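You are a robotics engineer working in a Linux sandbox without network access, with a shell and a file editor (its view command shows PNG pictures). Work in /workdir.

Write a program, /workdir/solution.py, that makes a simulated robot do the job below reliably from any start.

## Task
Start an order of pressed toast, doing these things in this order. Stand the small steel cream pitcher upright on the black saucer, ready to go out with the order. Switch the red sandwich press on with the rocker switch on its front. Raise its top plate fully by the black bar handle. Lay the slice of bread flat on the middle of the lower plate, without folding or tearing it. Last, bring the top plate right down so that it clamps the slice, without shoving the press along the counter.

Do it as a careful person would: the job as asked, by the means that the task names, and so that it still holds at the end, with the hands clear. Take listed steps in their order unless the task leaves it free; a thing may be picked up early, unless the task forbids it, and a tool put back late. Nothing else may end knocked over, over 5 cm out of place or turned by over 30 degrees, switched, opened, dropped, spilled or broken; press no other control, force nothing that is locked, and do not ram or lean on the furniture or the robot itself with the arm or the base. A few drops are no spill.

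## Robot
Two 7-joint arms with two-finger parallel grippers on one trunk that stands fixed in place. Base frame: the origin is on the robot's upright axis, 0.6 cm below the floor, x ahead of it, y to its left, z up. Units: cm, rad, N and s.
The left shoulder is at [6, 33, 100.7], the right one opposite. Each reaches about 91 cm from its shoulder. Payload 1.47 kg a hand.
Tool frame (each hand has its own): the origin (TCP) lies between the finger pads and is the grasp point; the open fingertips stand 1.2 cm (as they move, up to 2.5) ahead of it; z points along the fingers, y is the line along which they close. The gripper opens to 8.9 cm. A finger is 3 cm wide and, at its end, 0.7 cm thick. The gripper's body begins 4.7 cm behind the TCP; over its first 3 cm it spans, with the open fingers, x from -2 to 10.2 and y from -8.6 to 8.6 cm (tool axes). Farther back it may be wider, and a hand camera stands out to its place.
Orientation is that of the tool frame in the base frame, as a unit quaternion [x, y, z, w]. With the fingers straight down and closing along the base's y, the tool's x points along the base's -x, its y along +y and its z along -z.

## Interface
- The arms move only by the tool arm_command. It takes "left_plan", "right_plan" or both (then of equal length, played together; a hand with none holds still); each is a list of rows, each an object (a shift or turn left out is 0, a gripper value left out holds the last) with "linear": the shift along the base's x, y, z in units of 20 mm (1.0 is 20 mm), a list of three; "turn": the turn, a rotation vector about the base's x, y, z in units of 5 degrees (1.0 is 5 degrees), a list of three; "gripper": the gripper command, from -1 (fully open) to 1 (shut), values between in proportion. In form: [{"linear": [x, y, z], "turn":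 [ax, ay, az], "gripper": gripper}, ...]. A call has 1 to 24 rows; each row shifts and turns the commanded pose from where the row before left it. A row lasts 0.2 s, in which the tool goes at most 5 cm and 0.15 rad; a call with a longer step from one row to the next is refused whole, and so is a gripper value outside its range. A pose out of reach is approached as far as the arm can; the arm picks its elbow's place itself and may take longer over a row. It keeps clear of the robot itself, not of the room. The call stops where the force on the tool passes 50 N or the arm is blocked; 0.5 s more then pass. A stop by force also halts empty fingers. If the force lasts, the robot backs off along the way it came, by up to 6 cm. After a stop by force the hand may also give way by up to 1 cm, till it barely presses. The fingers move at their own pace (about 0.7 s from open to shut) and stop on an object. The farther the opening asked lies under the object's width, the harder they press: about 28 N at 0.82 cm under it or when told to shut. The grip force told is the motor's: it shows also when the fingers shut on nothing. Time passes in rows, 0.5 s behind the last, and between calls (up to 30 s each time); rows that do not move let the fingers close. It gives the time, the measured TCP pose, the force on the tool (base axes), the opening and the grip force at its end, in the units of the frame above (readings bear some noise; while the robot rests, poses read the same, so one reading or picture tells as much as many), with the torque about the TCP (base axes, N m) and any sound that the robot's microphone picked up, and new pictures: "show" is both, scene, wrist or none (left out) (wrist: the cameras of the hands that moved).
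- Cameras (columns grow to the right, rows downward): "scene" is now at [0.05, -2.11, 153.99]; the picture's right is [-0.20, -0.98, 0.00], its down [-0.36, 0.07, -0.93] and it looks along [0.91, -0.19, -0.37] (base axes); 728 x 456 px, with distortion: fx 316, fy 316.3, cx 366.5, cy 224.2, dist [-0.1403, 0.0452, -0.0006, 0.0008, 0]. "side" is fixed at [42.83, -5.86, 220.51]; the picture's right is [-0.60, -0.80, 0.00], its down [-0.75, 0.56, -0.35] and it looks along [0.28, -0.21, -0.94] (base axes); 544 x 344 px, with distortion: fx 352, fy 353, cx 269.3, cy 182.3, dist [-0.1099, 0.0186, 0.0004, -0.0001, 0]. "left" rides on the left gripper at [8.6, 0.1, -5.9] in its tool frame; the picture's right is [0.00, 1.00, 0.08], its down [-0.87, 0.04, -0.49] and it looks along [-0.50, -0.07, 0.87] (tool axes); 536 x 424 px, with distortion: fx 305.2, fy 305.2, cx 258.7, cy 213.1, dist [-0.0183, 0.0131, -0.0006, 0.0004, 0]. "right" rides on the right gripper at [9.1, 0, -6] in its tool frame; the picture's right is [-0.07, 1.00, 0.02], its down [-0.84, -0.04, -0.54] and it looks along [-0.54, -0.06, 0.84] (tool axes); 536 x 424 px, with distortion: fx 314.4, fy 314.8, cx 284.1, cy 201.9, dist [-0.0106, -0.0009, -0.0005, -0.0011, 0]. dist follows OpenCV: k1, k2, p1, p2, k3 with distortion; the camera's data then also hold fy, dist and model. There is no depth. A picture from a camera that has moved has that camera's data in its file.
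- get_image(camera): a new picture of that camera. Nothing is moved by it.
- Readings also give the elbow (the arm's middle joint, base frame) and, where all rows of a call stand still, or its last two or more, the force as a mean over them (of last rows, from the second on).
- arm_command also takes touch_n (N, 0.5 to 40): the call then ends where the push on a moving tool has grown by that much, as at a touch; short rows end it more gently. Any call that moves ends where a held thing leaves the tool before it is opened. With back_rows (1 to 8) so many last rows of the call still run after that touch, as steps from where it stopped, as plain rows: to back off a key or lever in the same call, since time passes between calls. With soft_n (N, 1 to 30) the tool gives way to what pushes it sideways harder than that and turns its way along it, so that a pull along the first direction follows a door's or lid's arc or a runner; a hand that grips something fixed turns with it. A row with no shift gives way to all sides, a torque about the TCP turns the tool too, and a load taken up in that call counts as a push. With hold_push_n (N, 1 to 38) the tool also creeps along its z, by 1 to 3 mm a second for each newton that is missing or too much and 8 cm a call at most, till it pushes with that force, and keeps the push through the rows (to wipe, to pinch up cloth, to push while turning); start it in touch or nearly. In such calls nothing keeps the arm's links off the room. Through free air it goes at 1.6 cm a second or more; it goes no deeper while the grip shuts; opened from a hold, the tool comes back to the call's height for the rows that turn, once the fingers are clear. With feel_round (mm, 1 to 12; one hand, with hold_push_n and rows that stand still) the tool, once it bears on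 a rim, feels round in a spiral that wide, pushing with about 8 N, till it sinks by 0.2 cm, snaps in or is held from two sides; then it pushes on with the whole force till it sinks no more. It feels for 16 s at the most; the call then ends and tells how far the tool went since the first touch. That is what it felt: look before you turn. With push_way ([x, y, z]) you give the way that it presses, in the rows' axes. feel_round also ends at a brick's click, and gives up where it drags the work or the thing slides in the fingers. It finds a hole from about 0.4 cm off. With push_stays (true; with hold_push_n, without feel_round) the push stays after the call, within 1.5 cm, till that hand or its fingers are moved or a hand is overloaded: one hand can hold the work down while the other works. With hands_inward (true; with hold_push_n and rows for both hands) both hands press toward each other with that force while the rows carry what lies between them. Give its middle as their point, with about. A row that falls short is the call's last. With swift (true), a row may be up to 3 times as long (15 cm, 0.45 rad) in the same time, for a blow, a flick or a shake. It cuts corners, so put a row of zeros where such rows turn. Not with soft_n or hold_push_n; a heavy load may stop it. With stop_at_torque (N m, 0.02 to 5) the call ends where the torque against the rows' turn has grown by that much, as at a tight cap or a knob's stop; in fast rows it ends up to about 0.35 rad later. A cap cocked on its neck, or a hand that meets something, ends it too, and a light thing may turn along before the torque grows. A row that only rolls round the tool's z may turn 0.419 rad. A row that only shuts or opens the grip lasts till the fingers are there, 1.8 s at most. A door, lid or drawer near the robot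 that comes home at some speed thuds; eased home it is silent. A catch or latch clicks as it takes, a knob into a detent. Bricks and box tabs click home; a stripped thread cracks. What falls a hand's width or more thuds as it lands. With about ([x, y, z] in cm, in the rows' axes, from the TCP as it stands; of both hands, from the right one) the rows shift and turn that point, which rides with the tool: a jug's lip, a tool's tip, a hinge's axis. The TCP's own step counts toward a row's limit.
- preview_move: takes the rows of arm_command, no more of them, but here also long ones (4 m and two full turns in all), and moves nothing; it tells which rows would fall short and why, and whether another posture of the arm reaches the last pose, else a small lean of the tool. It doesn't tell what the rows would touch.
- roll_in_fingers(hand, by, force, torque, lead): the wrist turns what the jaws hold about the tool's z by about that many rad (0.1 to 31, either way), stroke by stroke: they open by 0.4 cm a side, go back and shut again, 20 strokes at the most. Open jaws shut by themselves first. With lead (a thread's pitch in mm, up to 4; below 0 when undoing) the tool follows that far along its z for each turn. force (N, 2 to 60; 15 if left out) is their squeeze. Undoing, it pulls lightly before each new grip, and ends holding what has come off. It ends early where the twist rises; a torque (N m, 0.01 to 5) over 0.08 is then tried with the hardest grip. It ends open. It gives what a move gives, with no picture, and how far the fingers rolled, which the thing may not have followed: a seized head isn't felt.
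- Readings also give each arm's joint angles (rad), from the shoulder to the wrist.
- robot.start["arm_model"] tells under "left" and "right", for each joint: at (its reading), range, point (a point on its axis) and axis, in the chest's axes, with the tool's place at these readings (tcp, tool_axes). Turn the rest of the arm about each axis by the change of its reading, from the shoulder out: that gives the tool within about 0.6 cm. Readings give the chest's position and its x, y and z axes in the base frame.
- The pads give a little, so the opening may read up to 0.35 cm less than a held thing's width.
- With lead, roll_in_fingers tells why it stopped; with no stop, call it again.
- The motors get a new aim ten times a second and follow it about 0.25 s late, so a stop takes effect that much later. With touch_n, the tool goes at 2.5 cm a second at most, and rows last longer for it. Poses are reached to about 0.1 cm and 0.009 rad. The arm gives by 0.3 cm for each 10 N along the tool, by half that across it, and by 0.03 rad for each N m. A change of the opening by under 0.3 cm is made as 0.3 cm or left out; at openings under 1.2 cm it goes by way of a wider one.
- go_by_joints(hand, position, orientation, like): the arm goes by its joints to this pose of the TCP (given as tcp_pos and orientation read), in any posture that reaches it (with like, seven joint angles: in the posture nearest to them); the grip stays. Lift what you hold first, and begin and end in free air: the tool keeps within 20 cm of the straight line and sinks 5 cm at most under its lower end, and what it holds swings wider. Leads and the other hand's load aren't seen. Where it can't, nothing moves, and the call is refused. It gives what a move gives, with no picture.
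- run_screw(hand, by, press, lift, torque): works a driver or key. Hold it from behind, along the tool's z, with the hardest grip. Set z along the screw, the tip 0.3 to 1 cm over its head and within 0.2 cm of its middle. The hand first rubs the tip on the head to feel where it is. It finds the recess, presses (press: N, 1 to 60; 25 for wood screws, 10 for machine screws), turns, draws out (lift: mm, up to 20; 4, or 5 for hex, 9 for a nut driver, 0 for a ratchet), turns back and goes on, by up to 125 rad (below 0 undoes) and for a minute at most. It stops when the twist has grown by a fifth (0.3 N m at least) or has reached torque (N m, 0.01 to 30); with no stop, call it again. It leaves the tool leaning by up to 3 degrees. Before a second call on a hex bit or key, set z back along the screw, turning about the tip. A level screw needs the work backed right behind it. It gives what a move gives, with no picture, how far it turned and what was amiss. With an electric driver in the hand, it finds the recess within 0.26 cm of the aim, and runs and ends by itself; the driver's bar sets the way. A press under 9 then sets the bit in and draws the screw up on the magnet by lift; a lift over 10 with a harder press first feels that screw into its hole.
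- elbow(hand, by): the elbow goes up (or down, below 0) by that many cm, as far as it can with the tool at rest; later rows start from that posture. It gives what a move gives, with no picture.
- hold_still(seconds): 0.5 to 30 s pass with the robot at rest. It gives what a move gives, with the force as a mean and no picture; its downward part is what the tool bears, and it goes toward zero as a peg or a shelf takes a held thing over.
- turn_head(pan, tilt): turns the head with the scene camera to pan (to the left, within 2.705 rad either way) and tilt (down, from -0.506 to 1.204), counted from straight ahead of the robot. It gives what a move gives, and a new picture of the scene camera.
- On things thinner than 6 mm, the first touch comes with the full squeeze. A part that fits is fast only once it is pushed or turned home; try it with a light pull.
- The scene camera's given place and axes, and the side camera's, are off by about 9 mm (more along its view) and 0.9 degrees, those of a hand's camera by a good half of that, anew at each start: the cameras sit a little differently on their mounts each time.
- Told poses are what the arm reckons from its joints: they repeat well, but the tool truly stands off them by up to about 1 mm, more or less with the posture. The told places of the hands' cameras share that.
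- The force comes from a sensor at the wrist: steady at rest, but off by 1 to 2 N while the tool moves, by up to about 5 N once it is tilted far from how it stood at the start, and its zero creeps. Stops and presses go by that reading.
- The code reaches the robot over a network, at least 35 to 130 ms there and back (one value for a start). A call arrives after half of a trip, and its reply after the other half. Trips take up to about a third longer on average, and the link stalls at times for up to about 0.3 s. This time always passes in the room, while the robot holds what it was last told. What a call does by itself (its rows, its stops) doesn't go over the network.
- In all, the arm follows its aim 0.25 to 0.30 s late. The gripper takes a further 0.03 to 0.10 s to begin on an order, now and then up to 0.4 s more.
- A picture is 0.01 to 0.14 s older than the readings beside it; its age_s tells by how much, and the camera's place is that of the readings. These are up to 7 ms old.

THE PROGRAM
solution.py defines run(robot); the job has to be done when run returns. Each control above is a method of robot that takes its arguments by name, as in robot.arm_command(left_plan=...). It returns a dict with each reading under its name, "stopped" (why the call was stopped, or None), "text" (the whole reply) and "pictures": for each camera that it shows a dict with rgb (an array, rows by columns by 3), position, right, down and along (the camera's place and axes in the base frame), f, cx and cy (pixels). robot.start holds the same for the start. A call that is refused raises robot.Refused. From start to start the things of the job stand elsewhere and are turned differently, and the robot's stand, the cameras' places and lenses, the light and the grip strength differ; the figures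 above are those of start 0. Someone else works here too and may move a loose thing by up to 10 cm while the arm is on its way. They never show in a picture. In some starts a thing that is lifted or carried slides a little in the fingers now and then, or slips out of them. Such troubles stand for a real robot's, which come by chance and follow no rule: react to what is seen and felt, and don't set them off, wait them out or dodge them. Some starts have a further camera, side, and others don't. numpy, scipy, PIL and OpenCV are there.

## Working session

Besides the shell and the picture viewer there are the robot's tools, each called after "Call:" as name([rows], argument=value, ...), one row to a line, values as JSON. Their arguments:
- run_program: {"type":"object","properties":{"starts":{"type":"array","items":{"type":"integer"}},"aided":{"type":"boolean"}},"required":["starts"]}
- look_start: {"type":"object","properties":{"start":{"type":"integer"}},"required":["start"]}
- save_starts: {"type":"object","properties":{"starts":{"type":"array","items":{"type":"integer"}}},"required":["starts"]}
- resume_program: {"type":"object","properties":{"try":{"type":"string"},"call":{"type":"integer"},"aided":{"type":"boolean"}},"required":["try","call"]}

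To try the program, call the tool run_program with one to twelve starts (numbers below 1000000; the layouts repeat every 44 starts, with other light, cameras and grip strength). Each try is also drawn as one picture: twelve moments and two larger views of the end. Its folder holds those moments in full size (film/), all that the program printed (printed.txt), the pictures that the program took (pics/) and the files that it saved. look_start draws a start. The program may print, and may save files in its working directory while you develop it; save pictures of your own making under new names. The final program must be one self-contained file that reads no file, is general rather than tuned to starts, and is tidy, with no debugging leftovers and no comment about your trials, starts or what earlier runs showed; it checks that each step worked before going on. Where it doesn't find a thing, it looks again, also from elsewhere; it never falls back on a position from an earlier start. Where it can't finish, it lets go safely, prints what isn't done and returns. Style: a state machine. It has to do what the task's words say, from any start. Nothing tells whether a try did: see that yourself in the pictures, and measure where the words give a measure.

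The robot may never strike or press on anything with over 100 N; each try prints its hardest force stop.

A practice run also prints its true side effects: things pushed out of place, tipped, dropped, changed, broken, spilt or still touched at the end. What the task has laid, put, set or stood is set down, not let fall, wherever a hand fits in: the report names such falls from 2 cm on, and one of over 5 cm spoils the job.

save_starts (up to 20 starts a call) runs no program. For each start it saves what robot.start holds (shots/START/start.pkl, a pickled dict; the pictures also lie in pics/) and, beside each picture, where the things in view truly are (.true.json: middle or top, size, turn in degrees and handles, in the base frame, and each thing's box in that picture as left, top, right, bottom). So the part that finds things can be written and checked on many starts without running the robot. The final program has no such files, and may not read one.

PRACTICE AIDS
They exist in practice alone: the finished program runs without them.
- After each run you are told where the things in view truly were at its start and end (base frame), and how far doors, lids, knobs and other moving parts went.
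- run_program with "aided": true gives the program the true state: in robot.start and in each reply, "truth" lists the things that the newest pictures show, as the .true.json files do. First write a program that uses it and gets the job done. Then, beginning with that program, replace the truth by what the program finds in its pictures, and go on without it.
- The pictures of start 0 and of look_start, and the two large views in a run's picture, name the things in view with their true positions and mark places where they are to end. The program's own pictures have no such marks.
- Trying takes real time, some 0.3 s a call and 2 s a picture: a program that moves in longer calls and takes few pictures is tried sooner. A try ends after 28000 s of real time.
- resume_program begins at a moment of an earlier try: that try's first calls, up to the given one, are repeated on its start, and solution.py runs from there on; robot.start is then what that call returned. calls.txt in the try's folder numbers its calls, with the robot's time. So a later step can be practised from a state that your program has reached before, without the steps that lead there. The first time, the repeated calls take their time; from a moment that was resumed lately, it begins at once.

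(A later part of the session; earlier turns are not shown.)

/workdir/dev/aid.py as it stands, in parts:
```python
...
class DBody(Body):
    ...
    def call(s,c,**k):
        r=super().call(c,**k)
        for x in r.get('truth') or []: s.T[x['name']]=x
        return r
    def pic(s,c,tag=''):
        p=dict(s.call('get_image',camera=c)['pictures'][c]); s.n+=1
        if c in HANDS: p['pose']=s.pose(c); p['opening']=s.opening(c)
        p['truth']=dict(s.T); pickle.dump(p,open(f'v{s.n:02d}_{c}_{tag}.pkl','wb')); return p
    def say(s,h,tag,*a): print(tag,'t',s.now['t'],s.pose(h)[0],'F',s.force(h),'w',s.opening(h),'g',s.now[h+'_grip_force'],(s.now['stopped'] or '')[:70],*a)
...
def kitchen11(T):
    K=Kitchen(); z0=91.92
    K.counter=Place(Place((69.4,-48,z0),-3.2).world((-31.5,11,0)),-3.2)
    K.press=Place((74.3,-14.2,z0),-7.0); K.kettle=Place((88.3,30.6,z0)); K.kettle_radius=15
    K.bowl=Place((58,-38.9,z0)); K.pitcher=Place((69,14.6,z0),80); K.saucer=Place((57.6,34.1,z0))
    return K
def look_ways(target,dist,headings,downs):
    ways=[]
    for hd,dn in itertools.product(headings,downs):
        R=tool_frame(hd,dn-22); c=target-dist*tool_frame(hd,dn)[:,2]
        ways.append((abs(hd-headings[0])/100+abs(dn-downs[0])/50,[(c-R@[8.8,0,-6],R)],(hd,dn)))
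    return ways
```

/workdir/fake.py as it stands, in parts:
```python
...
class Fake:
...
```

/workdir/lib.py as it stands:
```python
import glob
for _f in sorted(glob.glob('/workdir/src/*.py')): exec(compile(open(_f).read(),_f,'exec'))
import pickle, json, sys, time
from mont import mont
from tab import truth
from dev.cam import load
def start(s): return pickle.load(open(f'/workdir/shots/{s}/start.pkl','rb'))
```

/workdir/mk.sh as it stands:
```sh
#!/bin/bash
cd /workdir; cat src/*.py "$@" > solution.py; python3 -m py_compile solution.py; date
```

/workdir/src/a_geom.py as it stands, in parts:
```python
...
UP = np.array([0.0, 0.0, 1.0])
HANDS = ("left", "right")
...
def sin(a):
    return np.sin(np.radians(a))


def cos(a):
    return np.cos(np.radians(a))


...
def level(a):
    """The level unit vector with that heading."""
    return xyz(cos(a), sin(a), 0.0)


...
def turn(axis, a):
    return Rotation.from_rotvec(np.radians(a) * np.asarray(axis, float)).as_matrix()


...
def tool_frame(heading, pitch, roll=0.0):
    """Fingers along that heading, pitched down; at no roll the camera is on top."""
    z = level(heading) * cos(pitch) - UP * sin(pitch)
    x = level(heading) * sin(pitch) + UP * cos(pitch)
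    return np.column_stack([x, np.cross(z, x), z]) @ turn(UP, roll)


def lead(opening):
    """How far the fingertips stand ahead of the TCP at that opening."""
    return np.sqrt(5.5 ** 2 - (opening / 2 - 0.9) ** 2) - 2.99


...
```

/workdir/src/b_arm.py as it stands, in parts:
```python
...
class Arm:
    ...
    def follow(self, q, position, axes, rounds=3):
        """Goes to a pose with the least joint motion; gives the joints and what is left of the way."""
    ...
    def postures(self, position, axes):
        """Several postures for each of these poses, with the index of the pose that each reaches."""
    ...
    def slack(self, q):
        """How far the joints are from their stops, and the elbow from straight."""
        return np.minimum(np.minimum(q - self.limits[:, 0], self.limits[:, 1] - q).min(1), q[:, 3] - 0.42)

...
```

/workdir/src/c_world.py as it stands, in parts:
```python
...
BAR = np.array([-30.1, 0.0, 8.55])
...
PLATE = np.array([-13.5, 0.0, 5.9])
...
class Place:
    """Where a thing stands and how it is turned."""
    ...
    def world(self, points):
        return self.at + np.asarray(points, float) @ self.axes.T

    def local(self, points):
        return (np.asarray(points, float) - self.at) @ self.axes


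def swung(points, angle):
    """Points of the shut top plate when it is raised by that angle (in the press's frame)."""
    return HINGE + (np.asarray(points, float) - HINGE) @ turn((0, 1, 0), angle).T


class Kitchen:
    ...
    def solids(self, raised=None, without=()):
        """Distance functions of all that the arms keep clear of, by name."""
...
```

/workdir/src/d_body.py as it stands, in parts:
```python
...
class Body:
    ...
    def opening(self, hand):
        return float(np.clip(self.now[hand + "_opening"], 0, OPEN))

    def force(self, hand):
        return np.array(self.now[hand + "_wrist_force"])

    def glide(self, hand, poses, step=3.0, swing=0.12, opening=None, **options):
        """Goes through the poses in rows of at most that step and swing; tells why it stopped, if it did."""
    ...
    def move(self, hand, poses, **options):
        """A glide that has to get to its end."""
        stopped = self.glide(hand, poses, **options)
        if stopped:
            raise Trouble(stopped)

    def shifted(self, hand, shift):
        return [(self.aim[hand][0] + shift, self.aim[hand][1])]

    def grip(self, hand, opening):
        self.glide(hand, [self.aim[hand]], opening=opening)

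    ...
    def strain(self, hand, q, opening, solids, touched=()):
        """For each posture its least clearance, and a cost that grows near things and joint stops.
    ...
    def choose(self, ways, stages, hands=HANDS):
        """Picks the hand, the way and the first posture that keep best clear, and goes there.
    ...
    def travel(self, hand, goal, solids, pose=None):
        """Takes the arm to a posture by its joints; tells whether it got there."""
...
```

```bash
cd /workdir && tail -5 runs/007_start11/calls.txt | cut -c1-250; cat runs/007_start11/printed.txt | cut -c1-300; ls runs/007_start11 runs/007_start11/film; cat mont.py last.sh fake.py tab.py
```

```text
114 179.7 s get_image
115 180.9 s arm_command
116 181.1 s get_image
117 183.7 s arm_command
118 183.9 s get_image
   bread  [51.1, 14.2, 92.6] [[45.5, 18.2, 92.3], [47.1, 8.7, 92.9], [56.8, 10.5, 92.6], [54.1, 20.4, 93.0]] 93.2 real 0
[ 9.76 50.08  0.68]
   posture off [ 0.07  0.   -0.07 -0.    0.01  0.01 -0.  ]
   chose left 1.1 (0, -90) [ 1.84  0.13 -0.43  2.57  1.61 -1.04  1.07]
edge [ 0.71 40.1  -0.24]
edge [ 0.7  40.07 -0.79]
   bread  [51.1, 14.2, 92.6] [[45.5, 18.2, 92.3], [47.1, 8.7, 92.9], [56.8, 10.5, 92.6], [54.1, 20.4, 93.0]] 93.2 real 25
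   posture off [-0.13  0.01  0.12 -0.    0.01  0.   -0.01]
   chose left 1.25 0 [ 1.02  0.08 -0.66  1.83  0.05  1.24  0.56]
dragged t 171.0 [44.89 14.55 95.33] F [ 0.7 -0.4  1.5] w 4.48 g 0.7 
   bread dragged [44.0, 14.6, 92.6] [[39.6, 19.9, 92.7], [38.7, 10.3, 92.6], [48.5, 9.5, 92.6], [48.6, 19.7, 92.2]] 93.2 real 69
   posture off [ 0.06 -0.01 -0.06 -0.   -0.02  0.02  0.01]
   posture off [ 0.06 -0.   -0.05 -0.01 -0.01  0.04  0.01]
   chose left 1.42 (15, 90) [ 1.28 -0.73 -0.26  2.75 -1.26  1.17  0.29]
under t 179.6 [39.9  14.99 94.02] F [ 0.  -0.6 -0.3] w 3.01 g 0.1 
   bread  [44.4, 14.7, 92.6] [[40.0, 20.0, 92.9], [39.2, 10.4, 93.0], [49.0, 9.6, 92.6], [48.9, 19.9, 93.0]] 93.6 real 87
shut t 180.9 [39.89 14.98 94.03] F [ 0.2 -0.2 -0.1] w 0.9 g 2.4 
   bread  [44.7, 14.7, 92.8] [[40.4, 20.1, 93.2], [40.0, 10.0, 93.3], [49.2, 9.6, 92.6], [49.2, 19.9, 93.0]] 94.4 real 101
up t 183.7 [ 43.5   15.72 103.27] F [ 0.2 -0.4 -0.8] w 0.83 g 1.7 
   bread  [45.3, 15.1, 98.4] [[42.7, 20.7, 101.1], [43.8, 9.9, 101.1], [47.2, 9.8, 94.7], [46.9, 20.3, 94.3]] 104.1 real 132
   bread  [45.3, 15.1, 98.4] [[42.7, 20.7, 101.1], [43.8, 9.8, 101.1], [47.1, 9.7, 94.7], [46.8, 20.2, 94.3]] 104.1 real 134
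runs/007_start11:
calls.txt
film
film.png
pics
printed.txt
solution.py
v01_left_edge.pkl
v02_left_dragged.pkl
v03_left_pre.pkl
v04_left_under.pkl
v05_left_shut.pkl
v06_left_up.pkl

runs/007_start11/film:
00_80s.png
01_85s.png
02_99s.png
03_106s.png
04_112s.png
05_119s.png
06_134s.png
07_143s.png
08_151s.png
09_159s.png
10_181s.png
11_184s.png
import sys,cv2,numpy as np
def mont(files,cols=3,w=536,h=424,out='pics/m.png'):
    ims=[]
    for f in files:
        im=cv2.imread(f) if isinstance(f,str) else f
        s=min(w/im.shape[1],h/im.shape[0]); im=cv2.resize(im,None,fx=s,fy=s,interpolation=cv2.INTER_AREA if s<1 else cv2.INTER_CUBIC)[:h,:w]
        c=np.zeros((h,w,3),np.uint8); c[:im.shape[0],:im.shape[1]]=im
        if isinstance(f,str): cv2.putText(c,f.split('/')[-1][:-4],(3,14),0,.5,(0,255,255),1)
        ims.append(c)
    while len(ims)%cols: ims.append(np.zeros((h,w,3),np.uint8))
    cv2.imwrite(out,np.vstack([np.hstack(ims[i:i+cols]) for i in range(0,len(ims),cols)]))
if __name__=='__main__':
    mont(sys.argv[4:],*map(int,sys.argv[1:4]))
#!/bin/bash
# last.sh cam n cols w h
cd /workdir; date; d=$(ls -d runs/* | tail -1); python3 mont.py ${3:-4} ${4:-400} ${5:-320} $(ls $d/pics/*_$1.png | tail -$2)
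"""A kinematic stand-in for the robot, to dry-run programs."""
from lib import *
class Fake:
    class Refused(Exception): pass
    def __init__(s,n):
        s.start=start(n); s.start['truth']=list(truth(n).values()); s.now=dict(s.start); s.calls=0
        s.A={h:Arm(s.start['arm_model'][h],np.array(s.start['chest position'])) for h in HANDS}
    def set(s,h,q):
        p,R=s.A[h].pose(q); s.now.update({h+'_joint angles':q[0].tolist(),h+'_tcp_pos':p[0].tolist(),h+'_orientation':Rotation.from_matrix(R[0]).as_quat().tolist()})
    def go_by_joints(s,hand,position,orientation,like): s.calls+=1; s.set(hand,np.array([like])); return dict(s.now)
    def arm_command(s,**k):
        if "touch_n" in k and k["touch_n"]<5: k={n:v[:len(v)//2] for n,v in k.items() if "plan" in n}
        s.calls+=1
        for h in HANDS:
            if h+'_plan' not in k: continue
            q=np.array([s.now[h+'_joint angles']]); p,R=s.A[h].pose(q)
            for r in k[h+'_plan']:
                p=p+2*np.array(r['linear']); R=Rotation.from_rotvec(np.radians(r['turn'])*5).as_matrix()@R; q,e=s.A[h].follow(q,p,R)
                if 'gripper' in r: s.now[h+'_opening']=(1-r['gripper'])/2*OPEN
            s.set(h,q)
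        return dict(s.now)
    def get_image(s,camera): return dict(s.now)
    def hold_still(s,seconds): return dict(s.now)
    def turn_head(s,pan,tilt): return dict(s.now)
if __name__=='__main__':
    import os; os.makedirs('/tmp/f',exist_ok=True); os.chdir('/tmp/f')
    exec(compile(open('/workdir/solution.py').read(),'/workdir/solution.py','exec')); f=Fake(int(sys.argv[1])); run(f); print(f.calls,'calls')
import pickle, json, glob, numpy as np, sys
def truth(s):
    T={}
    for f in sorted(glob.glob(f'/workdir/shots/{s}/pics/*.true.json')):
        for x in json.load(open(f))['things']: T.setdefault(x['name'],x)
    return T
if __name__=='__main__':
  for s in sorted(int(p.split('/')[1]) for p in glob.glob('shots/*')):
    if len(sys.argv)>1 and s<int(sys.argv[1]): continue
    T=truth(s)
    if not T: continue
    d=pickle.load(open(f'shots/{s}/start.pkl','rb'))
    p=T['sandwich press plate']; piv=np.array(p['pivot']); h=np.array(p['handles'][0])
    u=(piv-h)[:2]; L=np.linalg.norm(u); u/=L; v=np.array([-u[1],u[0]])
    z0=T['saucer']['foot_top_z'][0]
    def loc(q): q=np.array(q); return '(%5.1f %5.1f)'%((q-piv)[:2]@u,(q-piv)[:2]@v)
    yaw=np.degrees(np.arctan2(u[1],u[0]))
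    print(s,'piv',piv[:2],'yaw %3.0f L %.1f z0 %.1f'%(yaw,L,z0),'pit',loc(T['cream pitcher']['centre']),'%3.0f'%(T['cream pitcher']['yaw']-yaw),'sau',loc(T['saucer']['centre']),'br',loc(T['slice of bread']['centre']),'sw',loc(T['sandwich press switch']['handles'][0]) if 'sandwich press switch' in T else '', 'side' in d['pictures'])
```

View /workdir/start0/pics/000_scene.png

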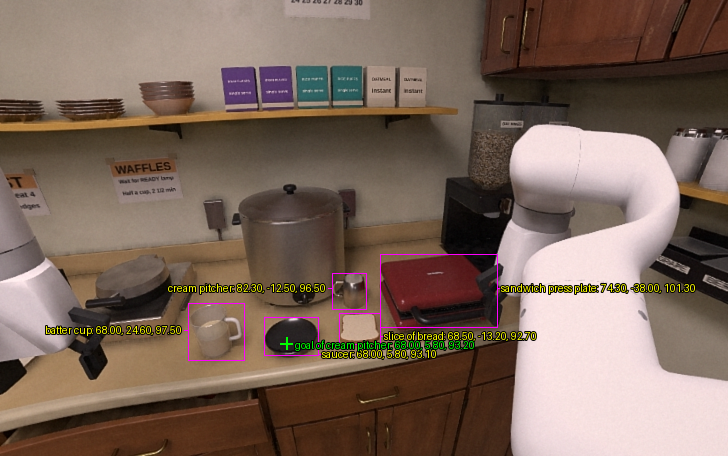

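```bash
cd /workdir && ls runs/007_start11/pics | head -30; python3 mont.py 3 536 424 $(ls runs/007_start11/pics/*_left.png | tail -4) runs/007_start11/film/10_181s.png runs/007_start11/film/11_184s.png
```

```text
127_left.json
127_left.png
136_left.json
136_left.png
140_left.json
140_left.png
142_left.json
142_left.png
145_left.json
145_left.png
147_left.json
147_left.png
```

View /workdir/pics/m.png

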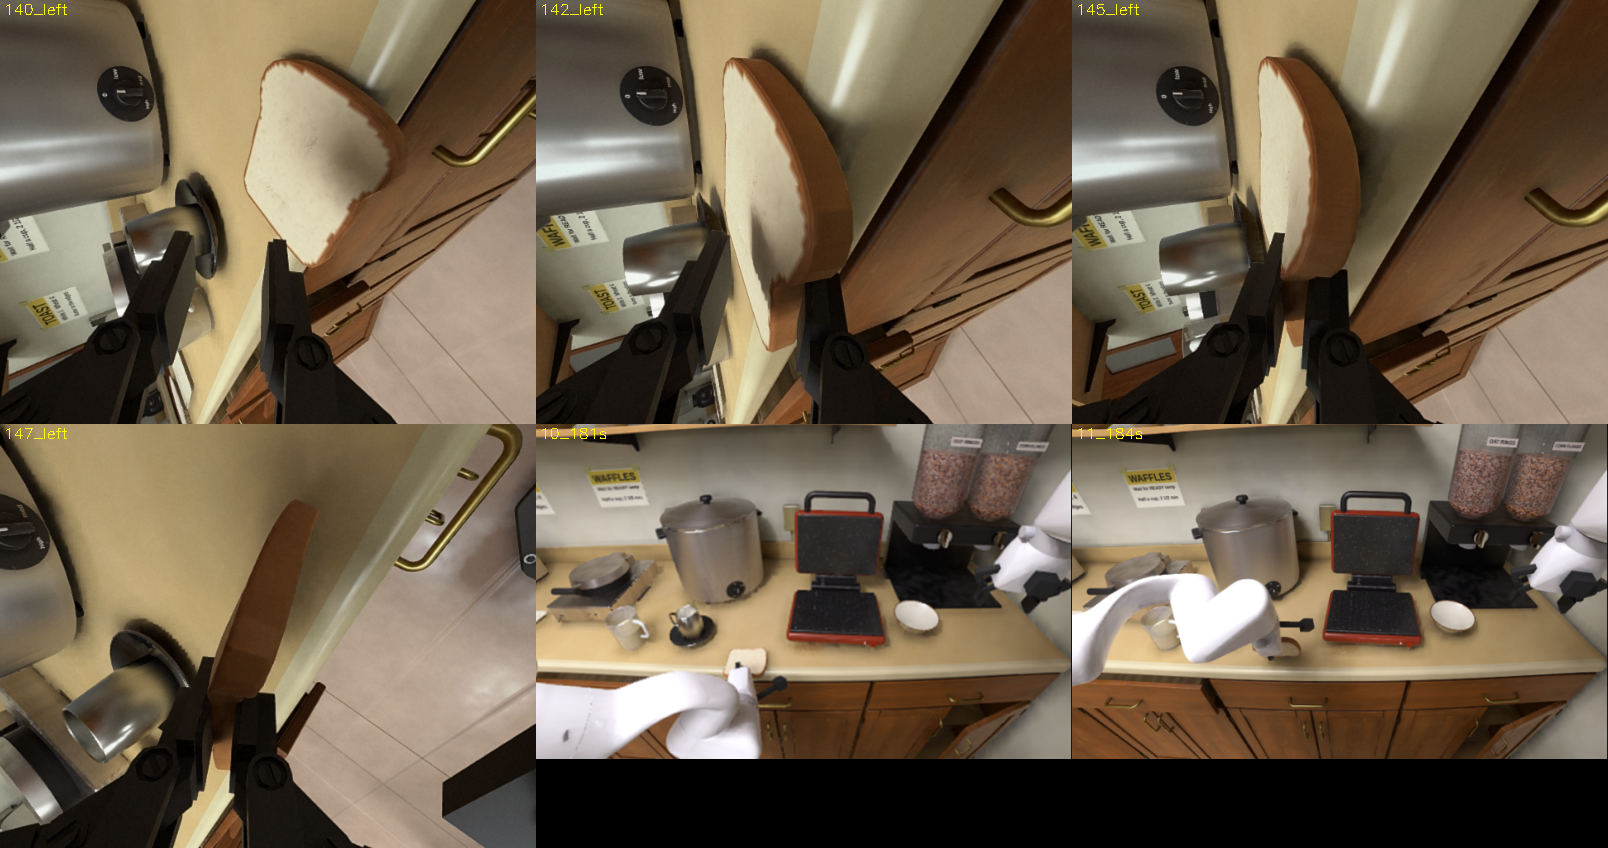

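```bash
cd /workdir && cat > dev/e7.py <<'EOF'
def at_tip(tip,hd,pt,ro,w):
    R=tool_frame(hd,pt,ro); dn=R[:,1]*np.sign(ro)
    return tip-lead(w)*R[:,2]-dn*w/2,R
def run(robot):
    b=DBody(robot); K=kitchen11(b.T); P=K.press; C=K.counter; K.pitcher=Place(K.saucer.at+.9*UP,80); K.raised=100
    C=K.counter=Place(C.world((.7,0,0)),C.yaw); h='left'; G=.8; ro=90
    def br(tag):
        b.call('get_image',camera=h); t=b.T['slice of bread']; print(tag,b.now['t'],'F',b.force(h),'w',b.opening(h),'c',P.local(t['centre'])-PLATE,(P.local(t['corners'])-PLATE).round(1).tolist(),'top',round(t['top_z']-P.world(PLATE)[2],1),round(time.time()-b.t0))
    c=P.world(PLATE); a=P.yaw; f=level(a); L=7.6; far=c+4.9*f
    def arc(s,pt,w=G): return at_tip(far+L*(-f*cos(s)+UP*sin(s)),a,pt,ro,w)
    top=arc(68,55)
    b.move(h,b.shifted(h,7*UP),step=1.5); b.move(h,[(top[0]+3*UP,top[1])],step=2); br('over')
    b.move(h,[top],step=.7); br('touch')
    b.glide(h,[arc(s,np.interp(s,(6,68),(39,55))) for s in (55,42,30)],step=.7); br('half')
    b.glide(h,[arc(s,np.interp(s,(6,68),(39,55))) for s in (18,6)],step=.7); br('down')
    b.glide(h,[arc(6,39,2.2)],opening=2.2); br('open')
    b.glide(h,b.shifted(h,-3.5*f),step=.6); br('out')
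    b.glide(h,b.shifted(h,-3*f+8*UP),step=2); br('up')
EOF
./mk.sh dev/aid.py dev/e7.py
```

```text
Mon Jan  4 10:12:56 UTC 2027
```

Call:
resume_program(try="007_start11", call=118, aided=true)

```text
start 11: the program ran to its end; ended at 202 s after 15 calls; force stops 0; side effects: none; picture: runs/008_start11/film.png
truly, at the start (base frame, cm): cream pitcher middle [69.0, 14.6, 96.4], turned 80.0 degrees; saucer middle [57.6, 34.1, 93.0], turned 158.0 degrees; sandwich press switch middle [47.7, -22.0, 94.7], turned to -7.0 degrees (shut -7.0, open 7.0); sandwich press plate middle [60.3, -12.5, 101.2], turned to -0.0 degrees (shut 0.0, open 100.0); slice of bread middle [51.1, 14.2, 92.6]; bowl middle [58.0, -38.9, 94.3], turned -166.0 degrees; batter cup middle [54.2, 51.4, 97.5], turned -102.0 degrees; sugar pourer middle [31.0, -67.9, 142.1], turned -157.0 degrees; oat ring knob middle [69.4, -48.0, 118.4], turned to 0.0 degrees (shut 0.0, open 300.0); sugar pourer middle [22.1, -67.2, 142.1], turned -176.0 degrees; sugar pourer lid middle [31.0, -67.8, 148.1], turned to -0.0 degrees (shut 0.0, open 100.0); grape bin lid middle [25.1, -75.4, 118.5], turned to -0.0 degrees (shut 0.0, open 85.0)
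truly, at the end (base frame, cm): cream pitcher middle [57.1, 35.0, 97.3], turned 81.0 degrees; saucer middle [57.6, 34.1, 93.0], turned 158.0 degrees; sandwich press switch middle [47.7, -22.0, 94.7], turned to 7.0 degrees (shut -7.0, open 7.0); sandwich press plate middle [78.8, -14.8, 112.5], turned to 100.0 degrees (shut 0.0, open 100.0); slice of bread middle [60.9, -13.6, 98.4]; second sandwich press plate top [60.9, -12.6, 97.8], turned -97.0 degrees; sandwich press middle [62.6, -12.8, 95.3], turned -97.0 degrees; bowl middle [58.0, -38.9, 94.3], turned -166.0 degrees; sugar pourer middle [31.0, -67.9, 142.1], turned -157.0 degrees; sugar pourer middle [22.1, -67.2, 142.1], turned -176.0 degrees; grape bin lid middle [25.1, -75.4, 118.5], turned to -0.0 degrees (shut 0.0, open 85.0); oat ring knob middle [69.4, -48.0, 118.4], turned to 0.0 degrees (shut 0.0, open 300.0); sugar pourer lid middle [31.0, -67.8, 148.1], turned to -0.0 degrees (shut 0.0, open 100.0); soup drawer middle [58.3, 7.7, 76.6], slid to 0.0 (shut 0.0, open 34.0); berry jam portion middle [14.0, -73.4, 111.9], turned 173.0 degrees; berry bin lid middle [13.9, -75.0, 120.2], turned to 13.4 degrees (shut 0.0, open 85.0)
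truly, parts that move: sandwich press switch turns from -7 (shut) to 7 (open) degrees: -7 at the start, -7 to 7 on the way, 7 at the end; sandwich press plate turns from 0 (shut) to 100 (open) degrees: -0 at the start, -0 to 100 on the way, 100 at the end; oat ring knob turns from 0 (shut) to 300 (open) degrees: 0 at the start, 0 to 0 on the way, 0 at the end; sugar pourer lid turns from 0 (shut) to 100 (open) degrees: -0 at the start, -0 to -0 on the way, -0 at the end; grape bin lid turns from 0 (shut) to 85 (open) degrees: -0 at the start, -0 to -0 on the way, -0 at the end; berry bin lid turns from 0 (shut) to 85 (open) degrees: 13.4 at the start, 13.4 to 13.4 on the way, 13.4 at the end; soup kettle heat dial turns from 210 (shut) to 0 (open) degrees: 210 at the start, 210 to 210 on the way, 210 at the end; soup drawer slides from 0 (shut) to 340 (open) mm: 0 at the start, 0 to 0 on the way, 0 at the end
over 189.6 F [ 0.1 -0.4 -0.5] w 0.83 c [ 2.84 -1.01  7.38] [[0.2, -5.9, 10.0], [3.6, -6.6, 3.6], [5.4, 3.8, 3.4], [1.4, 5.0, 10.2]] top 12.9 58
touch 191.4 F [0.  0.  0.4] w 0.83 c [ 3.03 -0.88  4.78] [[-0.3, -4.7, 8.9], [3.0, -6.9, 2.9], [5.6, 4.1, 1.8], [1.6, 5.1, 7.5]] top 10.2 75
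half 194.0 F [ 0.2 -0.6 -0.1] w 0.83 c [ 0.54 -1.09  2.48] [[-4.6, -4.6, 4.7], [3.6, -6.8, 1.3], [5.5, 3.3, 1.1], [-2.4, 5.0, 3.6]] top 6.3 100
down 196.0 F [ 0.2  0.1 -0.1] w 0.83 c [ 0.13 -1.04  0.88] [[-5.6, -4.3, 1.9], [3.7, -6.9, 0.6], [5.4, 3.2, 1.1], [-3.3, 4.9, 0.9]] top 3.1 120
open 197.6 F [-0.2 -0.2 -0.2] w 2.18 c [ 0.23 -1.03  0.88] [[-5.5, -4.3, 1.8], [3.7, -6.9, 0.6], [5.5, 3.3, 1.1], [-3.2, 4.8, 0.8]] top 3.1 134
out 199.6 F [ 0.1 -0.3  0.1] w 2.18 c [ 0.13 -1.04  0.58] [[-5.4, -4.9, 0.6], [3.7, -6.9, 0.6], [5.5, 3.3, 0.2], [-3.2, 4.9, 1.0]] top 1.3 151
up 201.4 F [ 0.  -0.6  0. ] w 2.18 c [ 0.13 -1.04  0.58] [[-5.4, -4.9, 0.6], [3.7, -6.9, 0.6], [5.5, 3.3, 0.2], [-3.2, 4.9, 1.0]] top 1.3 160
```

```bash
cd /workdir && tail -2 runs/008_start11/calls.txt; cat > dev/e8.py <<'EOF'
def run(robot):
    b=DBody(robot); K=kitchen11(b.T); P=K.press; C=K.counter; K.pitcher=Place(K.saucer.at+.9*UP,80); K.raised=100
    def look(h,t,d,hs,ds,tag):
        try: b.choose(look_ways(t,d,hs,ds),[(b.opening(h),K.solids(),())],[h]); b.pic(h,tag)
        except Trouble as e: print(tag,e)
    def st(): t=b.T['sandwich press plate']; return t['now'],t['pivot'],b.T['slice of bread']['top_z']
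    look('left',P.world(PLATE),28,[-20,-30,0],[65,55],'laid')
    print(b.travel('left',np.array([-.3,-.7,0,2.0,0,1.6,0]),K.solids(100))); b.pic('scene','laid')
    W=4.2; b.grip('right',W)
    def at(a,p0,p1,ro):
        R=tool_frame(P.yaw,p0+(p1-p0)*a/100,ro); return P.world(swung(BAR,a))-.5*R[:,2],R
    A=[100,75,50,25,0]; ways=[]
    for p0,p1,ro in itertools.product((20,30,40,50),(10,25,40,55),(90,-90)):
        g=at(100,p0,p1,ro); ways.append((abs(100+p0-p1)/100,[(g[0]-7*g[1][:,2],g[1])]+[at(a,p0,p1,ro) for a in A],(p0,p1,ro)))
    h,po,n=b.choose(ways,[(W,K.solids(),())]+[(W if a==100 else 2.6,K.solids(a),('bar',)) for a in A],['right'])
    b.pic(h,'bar'); b.move(h,po[1:2],step=1.5); b.say(h,'at'); b.grip(h,1.0); b.say(h,'shut',st())
    def arc(a0,a1,**k): b.glide(h,[at(a,*n) for a in np.linspace(a0,a1,int(abs(a1-a0)/2.5)+2)[1:]],**k); b.say(h,a1,st(),b.force(h)@P.axes@turn((0,1,0),a1))
    arc(100,85); arc(85,60); b.grip(h,2.7); arc(60,30); arc(30,10)
    for a in (10,8,6,4,2): 
        arc(a,a-2)
        if b.force(h)[2]>4: break
    b.grip(h,W); b.say(h,'open',st()); b.move(h,b.shifted(h,-7*b.aim[h][1][:,2]),step=1.5); b.say(h,'off',st()); b.pic(h,'shut'); b.pic('scene','shut'); print(st())
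EOF
./mk.sh dev/aid.py dev/e8.py
```

```text
132 201.4 s arm_command
133 201.5 s get_image
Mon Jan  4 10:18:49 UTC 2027
```

Call:
resume_program(try="008_start11", call=133, aided=true)

```text
start 11: the program crashed; ended at 209 s after 6 calls; force stops 0; side effects: none; picture: runs/009_start11/film.png
truly, at the start (base frame, cm): cream pitcher middle [69.0, 14.6, 96.4], turned 80.0 degrees; saucer middle [57.6, 34.1, 93.0], turned 158.0 degrees; sandwich press switch middle [47.7, -22.0, 94.7], turned to -7.0 degrees (shut -7.0, open 7.0); sandwich press plate middle [60.3, -12.5, 101.2], turned to -0.0 degrees (shut 0.0, open 100.0); slice of bread middle [51.1, 14.2, 92.6]; bowl middle [58.0, -38.9, 94.3], turned -166.0 degrees; batter cup middle [54.2, 51.4, 97.5], turned -102.0 degrees; sugar pourer middle [31.0, -67.9, 142.1], turned -157.0 degrees; oat ring knob middle [69.4, -48.0, 118.4], turned to 0.0 degrees (shut 0.0, open 300.0); sugar pourer middle [22.1, -67.2, 142.1], turned -176.0 degrees; sugar pourer lid middle [31.0, -67.8, 148.1], turned to -0.0 degrees (shut 0.0, open 100.0); grape bin lid middle [25.1, -75.4, 118.5], turned to -0.0 degrees (shut 0.0, open 85.0)
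truly, at the end (base frame, cm): cream pitcher middle [57.1, 35.0, 97.3], turned 81.0 degrees; saucer middle [57.6, 34.1, 93.0], turned 158.0 degrees; sandwich press switch middle [47.7, -22.0, 94.7], turned to 7.0 degrees (shut -7.0, open 7.0); sandwich press plate middle [78.8, -14.8, 112.5], turned to 100.0 degrees (shut 0.0, open 100.0); slice of bread middle [60.9, -13.6, 98.4]; second sandwich press plate top [60.9, -12.6, 97.8], turned -97.0 degrees; sugar pourer middle [31.0, -67.9, 142.1], turned -157.0 degrees; batter cup middle [54.2, 51.4, 97.5], turned -102.0 degrees; sugar pourer middle [22.1, -67.2, 142.1], turned -176.0 degrees; grape bin lid middle [25.1, -75.4, 118.5], turned to -0.0 degrees (shut 0.0, open 85.0); oat ring knob middle [69.4, -48.0, 118.4], turned to 0.0 degrees (shut 0.0, open 300.0); bowl middle [58.0, -38.9, 94.3], turned -166.0 degrees; sugar pourer lid middle [31.0, -67.8, 148.1], turned to -0.0 degrees (shut 0.0, open 100.0); berry jam portion middle [14.0, -73.4, 111.9], turned 173.0 degrees; berry bin lid middle [13.9, -75.0, 120.2], turned to 13.4 degrees (shut 0.0, open 85.0); grape jelly portion middle [24.9, -79.5, 111.9], turned 180.0 degrees
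truly, parts that move: sandwich press switch turns from -7 (shut) to 7 (open) degrees: -7 at the start, -7 to 7 on the way, 7 at the end; sandwich press plate turns from 0 (shut) to 100 (open) degrees: -0 at the start, -0 to 100 on the way, 100 at the end; oat ring knob turns from 0 (shut) to 300 (open) degrees: 0 at the start, 0 to 0 on the way, 0 at the end; sugar pourer lid turns from 0 (shut) to 100 (open) degrees: -0 at the start, -0 to -0 on the way, -0 at the end; grape bin lid turns from 0 (shut) to 85 (open) degrees: -0 at the start, -0 to -0 on the way, -0 at the end; soup kettle heat dial turns from 210 (shut) to 0 (open) degrees: 210 at the start, 210 to 210 on the way, 210 at the end; soup drawer slides from 0 (shut) to 340 (open) mm: 0 at the start, 0 to 0 on the way, 0 at the end; berry bin lid turns from 0 (shut) to 85 (open) degrees: 13.4 at the start, 13.4 to 13.4 on the way, 13.4 at the end
   chose left 0.1 (-20, 65) [ 1.51 -0.12 -0.63  2.   -0.79  0.63  1.02]
True
Traceback (most recent call last):
  File "solution.py", line 550, in run
    h,po,n=b.choose(ways,[(W,K.solids(),())]+[(W if a==100 else 2.6,K.solids(a),('bar',)) for a in A],['right'])
           ~~~~~~~~^^^^^^^^^^^^^^^^^^^^^^^^^^^^^^^^^^^^^^^^^^^^^^^^^^^^^^^^^^^^^^^^^^^^^^^^^^^^^^^^^^^^^^^^^^^^^
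  File "solution.py", line 420, in choose
    raise Trouble("no hand has a clear way")
<run_path>.Trouble: no hand has a clear way
```

```bash
cd /workdir && grep chose runs/006*/printed.txt; cat > t.py <<'EOF'
from lib import *
from fake import Fake
exec(open('dev/aid.py').read())
f=Fake(11); b=DBody(f); K=kitchen11(b.T); P=K.press; K.pitcher=Place(K.saucer.at+.9*UP,80); K.raised=100
for h in HANDS: b.travel(h,np.array([-.3,-.7,0,2.0,0,1.6,0]),K.solids(100))
W=4.2
def at(a,p0,p1,ro):
    R=tool_frame(P.yaw,p0+(p1-p0)*a/100,ro); return P.world(swung(BAR,a))-.5*R[:,2],R
arm=b.arms['right']
for p1 in (10,25,40):
  for ro in (90,-90):
    g=at(100,20,p1,ro); p=g[0]-7*g[1][:,2]
    q,i=arm.postures(p[None],g[1][None]); print(p1,ro,len(q),np.linalg.norm(g[0]-24.7*g[1][:,2]-arm.shoulder))
    if len(q): print(np.c_[q,b.strain('right',q,W,K.solids())[0],arm.slack(q)])
EOF
python3 t.py
```

```text
   chose right 2.82 (20, 10, -90) [-0.06 -1.15  1.06  2.86 -0.3   0.31 -0.2 ]
   chose right 0.13 (10, 65) [ 0.02 -0.68  0.38  2.45  0.11  0.52  0.18]
   chose right 0.31 (50, 30) [ 0.06 -0.6  -0.53  2.68  1.37  1.08 -2.12]
10 90 7 63.21367541411964
[[-0.62  0.33  1.21  1.51 -1.68  0.71  3.02  3.85  0.03]
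 [-1.69 -0.92  1.48  1.54  1.04  0.26  1.44  3.85  1.11]
 [-1.68 -0.85  1.53  1.56  0.91  0.21  1.51  3.85  1.14]
 [ 0.24  0.16  0.1   1.51 -1.39  0.46  3.01  3.85  0.04]
 [ 0.44  0.16 -0.13  1.51 -1.35  0.44  3.01  3.85  0.05]
 [ 1.02  0.21 -0.81  1.53 -1.18  0.33  2.95  3.85  0.1 ]
 [ 1.26  0.29 -1.14  1.55 -0.99  0.24  2.86  3.85  0.19]]
10 -90 8 63.21367541411964
[[-0.62  0.33  1.21  1.51 -1.68  0.71 -0.12  3.85  1.09]
 [-1.69 -0.92  1.48  1.54  1.04  0.26 -1.7   3.85  1.11]
 [-0.4   0.23  0.86  1.51 -1.56  0.59 -0.11  3.85  1.09]
 [-1.68 -0.85  1.53  1.56  0.91  0.21 -1.63  3.85  1.14]
 [ 0.24  0.16  0.1   1.51 -1.4   0.46 -0.13  3.85  1.09]
 [ 0.44  0.16 -0.13  1.51 -1.35  0.44 -0.14  3.85  1.09]
 [ 1.02  0.21 -0.81  1.53 -1.18  0.33 -0.19  3.85  1.11]
 [ 1.26  0.29 -1.14  1.55 -0.99  0.24 -0.28  3.85  1.13]]
25 90 10 68.04070009270586
[[-0.35  0.38  1.    1.23 -1.18  0.88  2.55  4.12  0.5 ]
 [-1.83 -0.64  1.68  1.29  0.46  0.6   1.77  4.12  0.87]
 [-0.29  0.35  0.9   1.24 -1.12  0.85  2.54  4.12  0.52]
 [-1.86 -0.55  1.8   1.31  0.25  0.57  1.88  4.12  0.89]
 [ 0.34  0.25  0.03  1.27 -0.74  0.68  2.41  4.12  0.65]
 [-0.05  0.28  0.54  1.25 -0.95  0.76  2.48  4.12  0.57]
 [ 0.44  0.25 -0.1   1.27 -0.7   0.67  2.39  4.12  0.67]
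 [ 1.08  0.35 -0.94  1.31 -0.25  0.57  2.16  4.12  0.89]
 [ 0.57  0.25 -0.26  1.28 -0.63  0.65  2.36  4.12  0.7 ]
 [ 1.06  0.34 -0.91  1.3  -0.27  0.57  2.18  4.12  0.88]]
25 -90 10 68.04070009270586
[[-0.35  0.38  1.    1.23 -1.18  0.88 -0.59  4.12  0.81]
 [-1.83 -0.64  1.68  1.29  0.46  0.6  -1.37  4.12  0.87]
 [-0.29  0.35  0.9   1.24 -1.12  0.85 -0.61  4.12  0.82]
 [-1.86 -0.55  1.8   1.31  0.25  0.57 -1.26  4.12  0.89]
 [ 0.34  0.25  0.03  1.27 -0.75  0.68 -0.73  4.12  0.85]
 [-0.05  0.28  0.54  1.25 -0.95  0.76 -0.66  4.12  0.83]
 [ 0.44  0.25 -0.1   1.27 -0.7   0.66 -0.76  4.12  0.85]
 [ 1.08  0.35 -0.94  1.31 -0.25  0.57 -0.98  4.12  0.89]
 [ 0.57  0.25 -0.26  1.28 -0.63  0.65 -0.78  4.12  0.86]
 [ 1.06  0.34 -0.91  1.31 -0.27  0.57 -0.97  4.12  0.89]]
40 90 0 73.80538028516773
40 -90 0 73.80538028516773
```

```bash
cd /workdir && cat >> t.py <<'EOF'
print(arm.limits)
for p0,p1,ro in ((20,10,-90),(40,25,-90)):
  g=at(100,p0,p1,ro); p=g[0]-7*g[1][:,2]
  q,i=arm.postures(p[None],g[1][None])
  for a in range(100,-1,-5):
    g=at(a,p0,p1,ro); q,rest=arm.follow(q,g[0][None],g[1][None])
    if a%25==0: print(a,rest.max().round(2),b.strain('right',q,2.6,K.solids(a),('bar',))[0],arm.slack(q))
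  print(q)
EOF
python3 t.py | tail -42
```

```text
 [-0.05  0.28  0.54  1.25 -0.95  0.76 -0.66  4.12  0.83]
 [ 0.44  0.25 -0.1   1.27 -0.7   0.66 -0.76  4.12  0.85]
 [ 1.08  0.35 -0.94  1.31 -0.25  0.57 -0.98  4.12  0.89]
 [ 0.57  0.25 -0.26  1.28 -0.63  0.65 -0.78  4.12  0.86]
 [ 1.06  0.34 -0.91  1.31 -0.27  0.57 -0.97  4.12  0.89]]
40 90 0 73.80538028516773
40 -90 0 73.80538028516773
[[-3.05  3.05]
 [-2.02  2.06]
 [-3.05  3.05]
 [-0.05  3.16]
 [-3.05  3.05]
 [-1.66  3.11]
 [-3.05  3.05]]
100 0.0 [1.23 1.23 1.23 1.23 1.23 1.23 1.23 1.23] [0.82 0.84 0.81 0.86 0.82 0.83 0.87 0.89]
75 0.02 [1.4  1.42 1.42 1.42 1.42 1.42 1.42 1.42] [1.34 1.1  1.32 1.17 1.32 1.32 1.31 1.19]
50 0.0 [ 1.42 -2.76  1.42 -1.99  1.42  1.42  1.42  1.42] [0.94 0.9  0.96 0.95 1.01 1.01 1.02 1.01]
25 0.0 [ 1.42 -1.26  1.42 -0.55  1.42  1.42  1.42  1.42] [0.6  0.64 0.62 0.63 0.67 0.68 0.68 0.68]
0 0.0 [ 1.42 -2.5   1.42 -1.78  1.42  1.42  1.42  1.42] [0.39 0.47 0.43 0.45 0.49 0.49 0.48 0.48]
[[-0.43 -1.02  1.1   2.77 -0.8   0.05  0.19]
 [-0.53 -1.43  1.53  2.69  1.3   0.25 -1.38]
 [-0.4  -0.95  1.06  2.73 -1.03  0.1   0.37]
 [-0.52 -1.35  1.53  2.71  1.19  0.17 -1.31]
 [ 0.37 -0.44  0.45  2.67 -1.59  0.73  0.65]
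 [ 0.62 -0.4   0.23  2.67 -1.62  0.83  0.65]
 [ 1.35 -0.43 -0.42  2.68 -1.72  1.1   0.62]
 [ 1.58 -0.49 -0.62  2.68 -1.76  1.21  0.6 ]]
100 0.0 [1.42 1.42 1.42 1.42 1.42 1.42 1.42 1.42 1.42 1.42] [0.57 0.63 0.58 0.65 0.62 0.59 0.63 0.66 0.64 0.66]
75 0.0 [1.42 1.42 1.42 1.42 1.42 1.42 1.42 1.42 1.42 1.42] [1.14 1.19 1.14 1.2  1.15 1.15 1.15 1.16 1.15 1.16]
50 0.0 [1.42 1.42 1.42 1.42 1.42 1.42 1.42 1.42 1.42 1.42] [1.12 1.13 1.12 1.11 1.17 1.14 1.17 1.21 1.18 1.21]
25 0.0 [1.42 1.42 1.42 1.42 1.42 1.42 1.42 1.42 1.42 1.42] [0.75 0.77 0.75 0.75 0.81 0.77 0.81 0.86 0.82 0.86]
0 0.0 [1.42 1.42 1.42 1.42 1.42 1.42 1.42 1.42 1.42 1.42] [0.48 0.52 0.49 0.5  0.57 0.51 0.57 0.61 0.58 0.61]
[[-0.26 -0.75  0.95  2.67 -0.1   0.31 -0.62]
 [-0.45 -1.01  1.19  2.64  0.66  0.4  -1.17]
 [-0.24 -0.73  0.91  2.67 -0.2   0.32 -0.55]
 [-0.39 -0.9   1.12  2.66  0.4   0.34 -0.98]
 [ 0.42 -0.45  0.28  2.59 -1.01  0.58  0.03]
 [-0.07 -0.61  0.73  2.65 -0.58  0.38 -0.27]
 [ 0.56 -0.43  0.16  2.59 -1.08  0.63  0.07]
 [ 1.54 -0.56 -0.66  2.55 -1.39  1.04  0.22]
 [ 0.74 -0.43  0.    2.58 -1.14  0.69  0.11]
 [ 1.51 -0.54 -0.64  2.55 -1.38  1.02  0.22]]
```

```bash
cd /workdir && tail -1 runs/009_start11/calls.txt; python3 - <<'EOF'
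s=open('dev/e8.py').read()
s=s.replace("K.solids(a),('bar',)","K.solids(min(a+25,100)),('bar',)")
s='\n'.join(l for l in s.split('\n') if "'laid'" not in l)
open('dev/e8.py','w').write(s)
EOF
./mk.sh dev/aid.py dev/e8.py
```

```text
139 209.1 s arm_command
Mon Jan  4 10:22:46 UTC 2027
```

Call:
resume_program(try="009_start11", call=139, aided=true)

```text
start 11: the program ran to its end; ended at 237 s after 20 calls; force stops 0; side effects: none; picture: runs/010_start11/film.png
truly, at the start (base frame, cm): cream pitcher middle [69.0, 14.6, 96.4], turned 80.0 degrees; saucer middle [57.6, 34.1, 93.0], turned 158.0 degrees; sandwich press switch middle [47.7, -22.0, 94.7], turned to -7.0 degrees (shut -7.0, open 7.0); sandwich press plate middle [60.3, -12.5, 101.2], turned to -0.0 degrees (shut 0.0, open 100.0); slice of bread middle [51.1, 14.2, 92.6]; bowl middle [58.0, -38.9, 94.3], turned -166.0 degrees; batter cup middle [54.2, 51.4, 97.5], turned -102.0 degrees; sugar pourer middle [31.0, -67.9, 142.1], turned -157.0 degrees; oat ring knob middle [69.4, -48.0, 118.4], turned to 0.0 degrees (shut 0.0, open 300.0); sugar pourer middle [22.1, -67.2, 142.1], turned -176.0 degrees; sugar pourer lid middle [31.0, -67.8, 148.1], turned to -0.0 degrees (shut 0.0, open 100.0); grape bin lid middle [25.1, -75.4, 118.5], turned to -0.0 degrees (shut 0.0, open 85.0)
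truly, at the end (base frame, cm): cream pitcher middle [57.1, 35.0, 97.3], turned 81.0 degrees; saucer middle [57.6, 34.1, 93.0], turned 158.0 degrees; sandwich press switch middle [47.7, -22.0, 94.7], turned to 7.0 degrees (shut -7.0, open 7.0); sandwich press plate middle [60.4, -12.5, 101.7], turned to 1.7 degrees (shut 0.0, open 100.0); slice of bread middle [60.9, -13.6, 98.4]; second sandwich press plate top [60.9, -12.6, 97.8], turned -97.0 degrees; sandwich press middle [62.6, -12.8, 95.3], turned -97.0 degrees; batter cup middle [54.2, 51.4, 97.5], turned -102.0 degrees; bowl middle [58.0, -38.9, 94.3], turned -166.0 degrees; soup drawer middle [58.3, 7.7, 76.6], slid to 0.0 (shut 0.0, open 34.0)
truly, parts that move: sandwich press switch turns from -7 (shut) to 7 (open) degrees: -7 at the start, -7 to 7 on the way, 7 at the end; sandwich press plate turns from 0 (shut) to 100 (open) degrees: -0 at the start, -0 to 100 on the way, 1.7 at the end; oat ring knob turns from 0 (shut) to 300 (open) degrees: 0 at the start, 0 to 0 on the way, 0 at the end; sugar pourer lid turns from 0 (shut) to 100 (open) degrees: -0 at the start, -0 to -0 on the way, -0 at the end; grape bin lid turns from 0 (shut) to 85 (open) degrees: -0 at the start, -0 to -0 on the way, -0 at the end; soup drawer slides from 0 (shut) to 340 (open) mm: 0 at the start, 0 to 0 on the way, 0 at the end; berry bin lid turns from 0 (shut) to 85 (open) degrees: 13.4 at the start, 13.4 to 13.4 on the way, 13.4 at the end; soup kettle heat dial turns from 210 (shut) to 0 (open) degrees: 210 at the start, 210 to 210 on the way, 210 at the end
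   chose right 2.82 (20, 25, -90) [ 0.57  0.25 -0.26  1.28 -0.63  0.65 -0.78]
at t 215.6 [ 80.45 -14.86 128.66] F [-1.7  1.  -0.7] w 4.19 g 0.0 
shut t 216.9 [ 80.43 -14.87 128.72] F [-1.4  1.   0.4] w 2.18 g 27.9  (100.0, [74.3, -14.2, 99.1], 99.1)
85 t 219.0 [ 72.6  -13.9  129.48] F [-0.2  1.3  1.8] w 2.18 g 28.1  (85.3, [74.3, -14.2, 99.1], 99.1) [-1.82  1.27 -0.2 ]
60 t 222.0 [ 60.09 -12.39 126.01] F [-2.3  0.8 -1.4] w 2.18 g 27.5  (59.9, [74.3, -14.2, 99.1], 99.1) [ 0.02  0.51 -2.76]
30 t 226.3 [ 48.69 -11.   115.52] F [-1.4  1.3 -4.5] w 2.75 g 1.2  (29.3, [74.3, -14.2, 99.1], 99.1) [ 0.91  1.12 -4.67]
10 t 228.8 [ 44.66 -10.52 105.85] F [-1.5  1.3 -4.5] w 2.82 g 2.3  (9.3, [74.3, -14.2, 99.1], 99.1) [-0.84  1.11 -4.72]
8 t 229.6 [ 44.46 -10.51 104.77] F [-1.4  1.8 -4.3] w 2.82 g 1.8  (7.2, [74.3, -14.2, 99.1], 99.1) [-0.99  1.62 -4.48]
6 t 230.5 [ 44.26 -10.51 103.75] F [-1.4  1.4 -4.8] w 2.82 g 1.9  (5.2, [74.3, -14.2, 99.1], 99.1) [-1.05  1.22 -4.94]
4 t 231.3 [ 44.14 -10.5  102.66] F [-1.4  1.2 -4.6] w 2.82 g 2.2  (3.2, [74.3, -14.2, 99.1], 99.1) [-1.21  1.02 -4.7 ]
2 t 232.2 [ 44.06 -10.38 101.85] F [-1.7  1.1  0.1] w 2.72 g 0.1  (1.8, [74.3, -14.2, 99.1], 99.1) [-1.82  0.88  0.04]
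0 t 233.1 [ 44.03 -10.35 101.11] F [-0.2  1.4  5.8] w 2.85 g 2.9  (1.5, [74.3, -14.2, 99.1], 99.1) [-0.37  1.37  5.8 ]
open t 235.0 [ 44.07 -10.38 101.23] F [-1.7  1.3 -0.2] w 4.16 g 0.1  (1.7, [74.3, -14.2, 99.1], 99.1)
off t 236.6 [ 37.4   -9.62 103.06] F [-2.2  1.3  0. ] w 4.16 g 0.0  (1.7, [74.3, -14.2, 99.1], 99.1)
(1.7, [74.3, -14.2, 99.1], 99.1)
```

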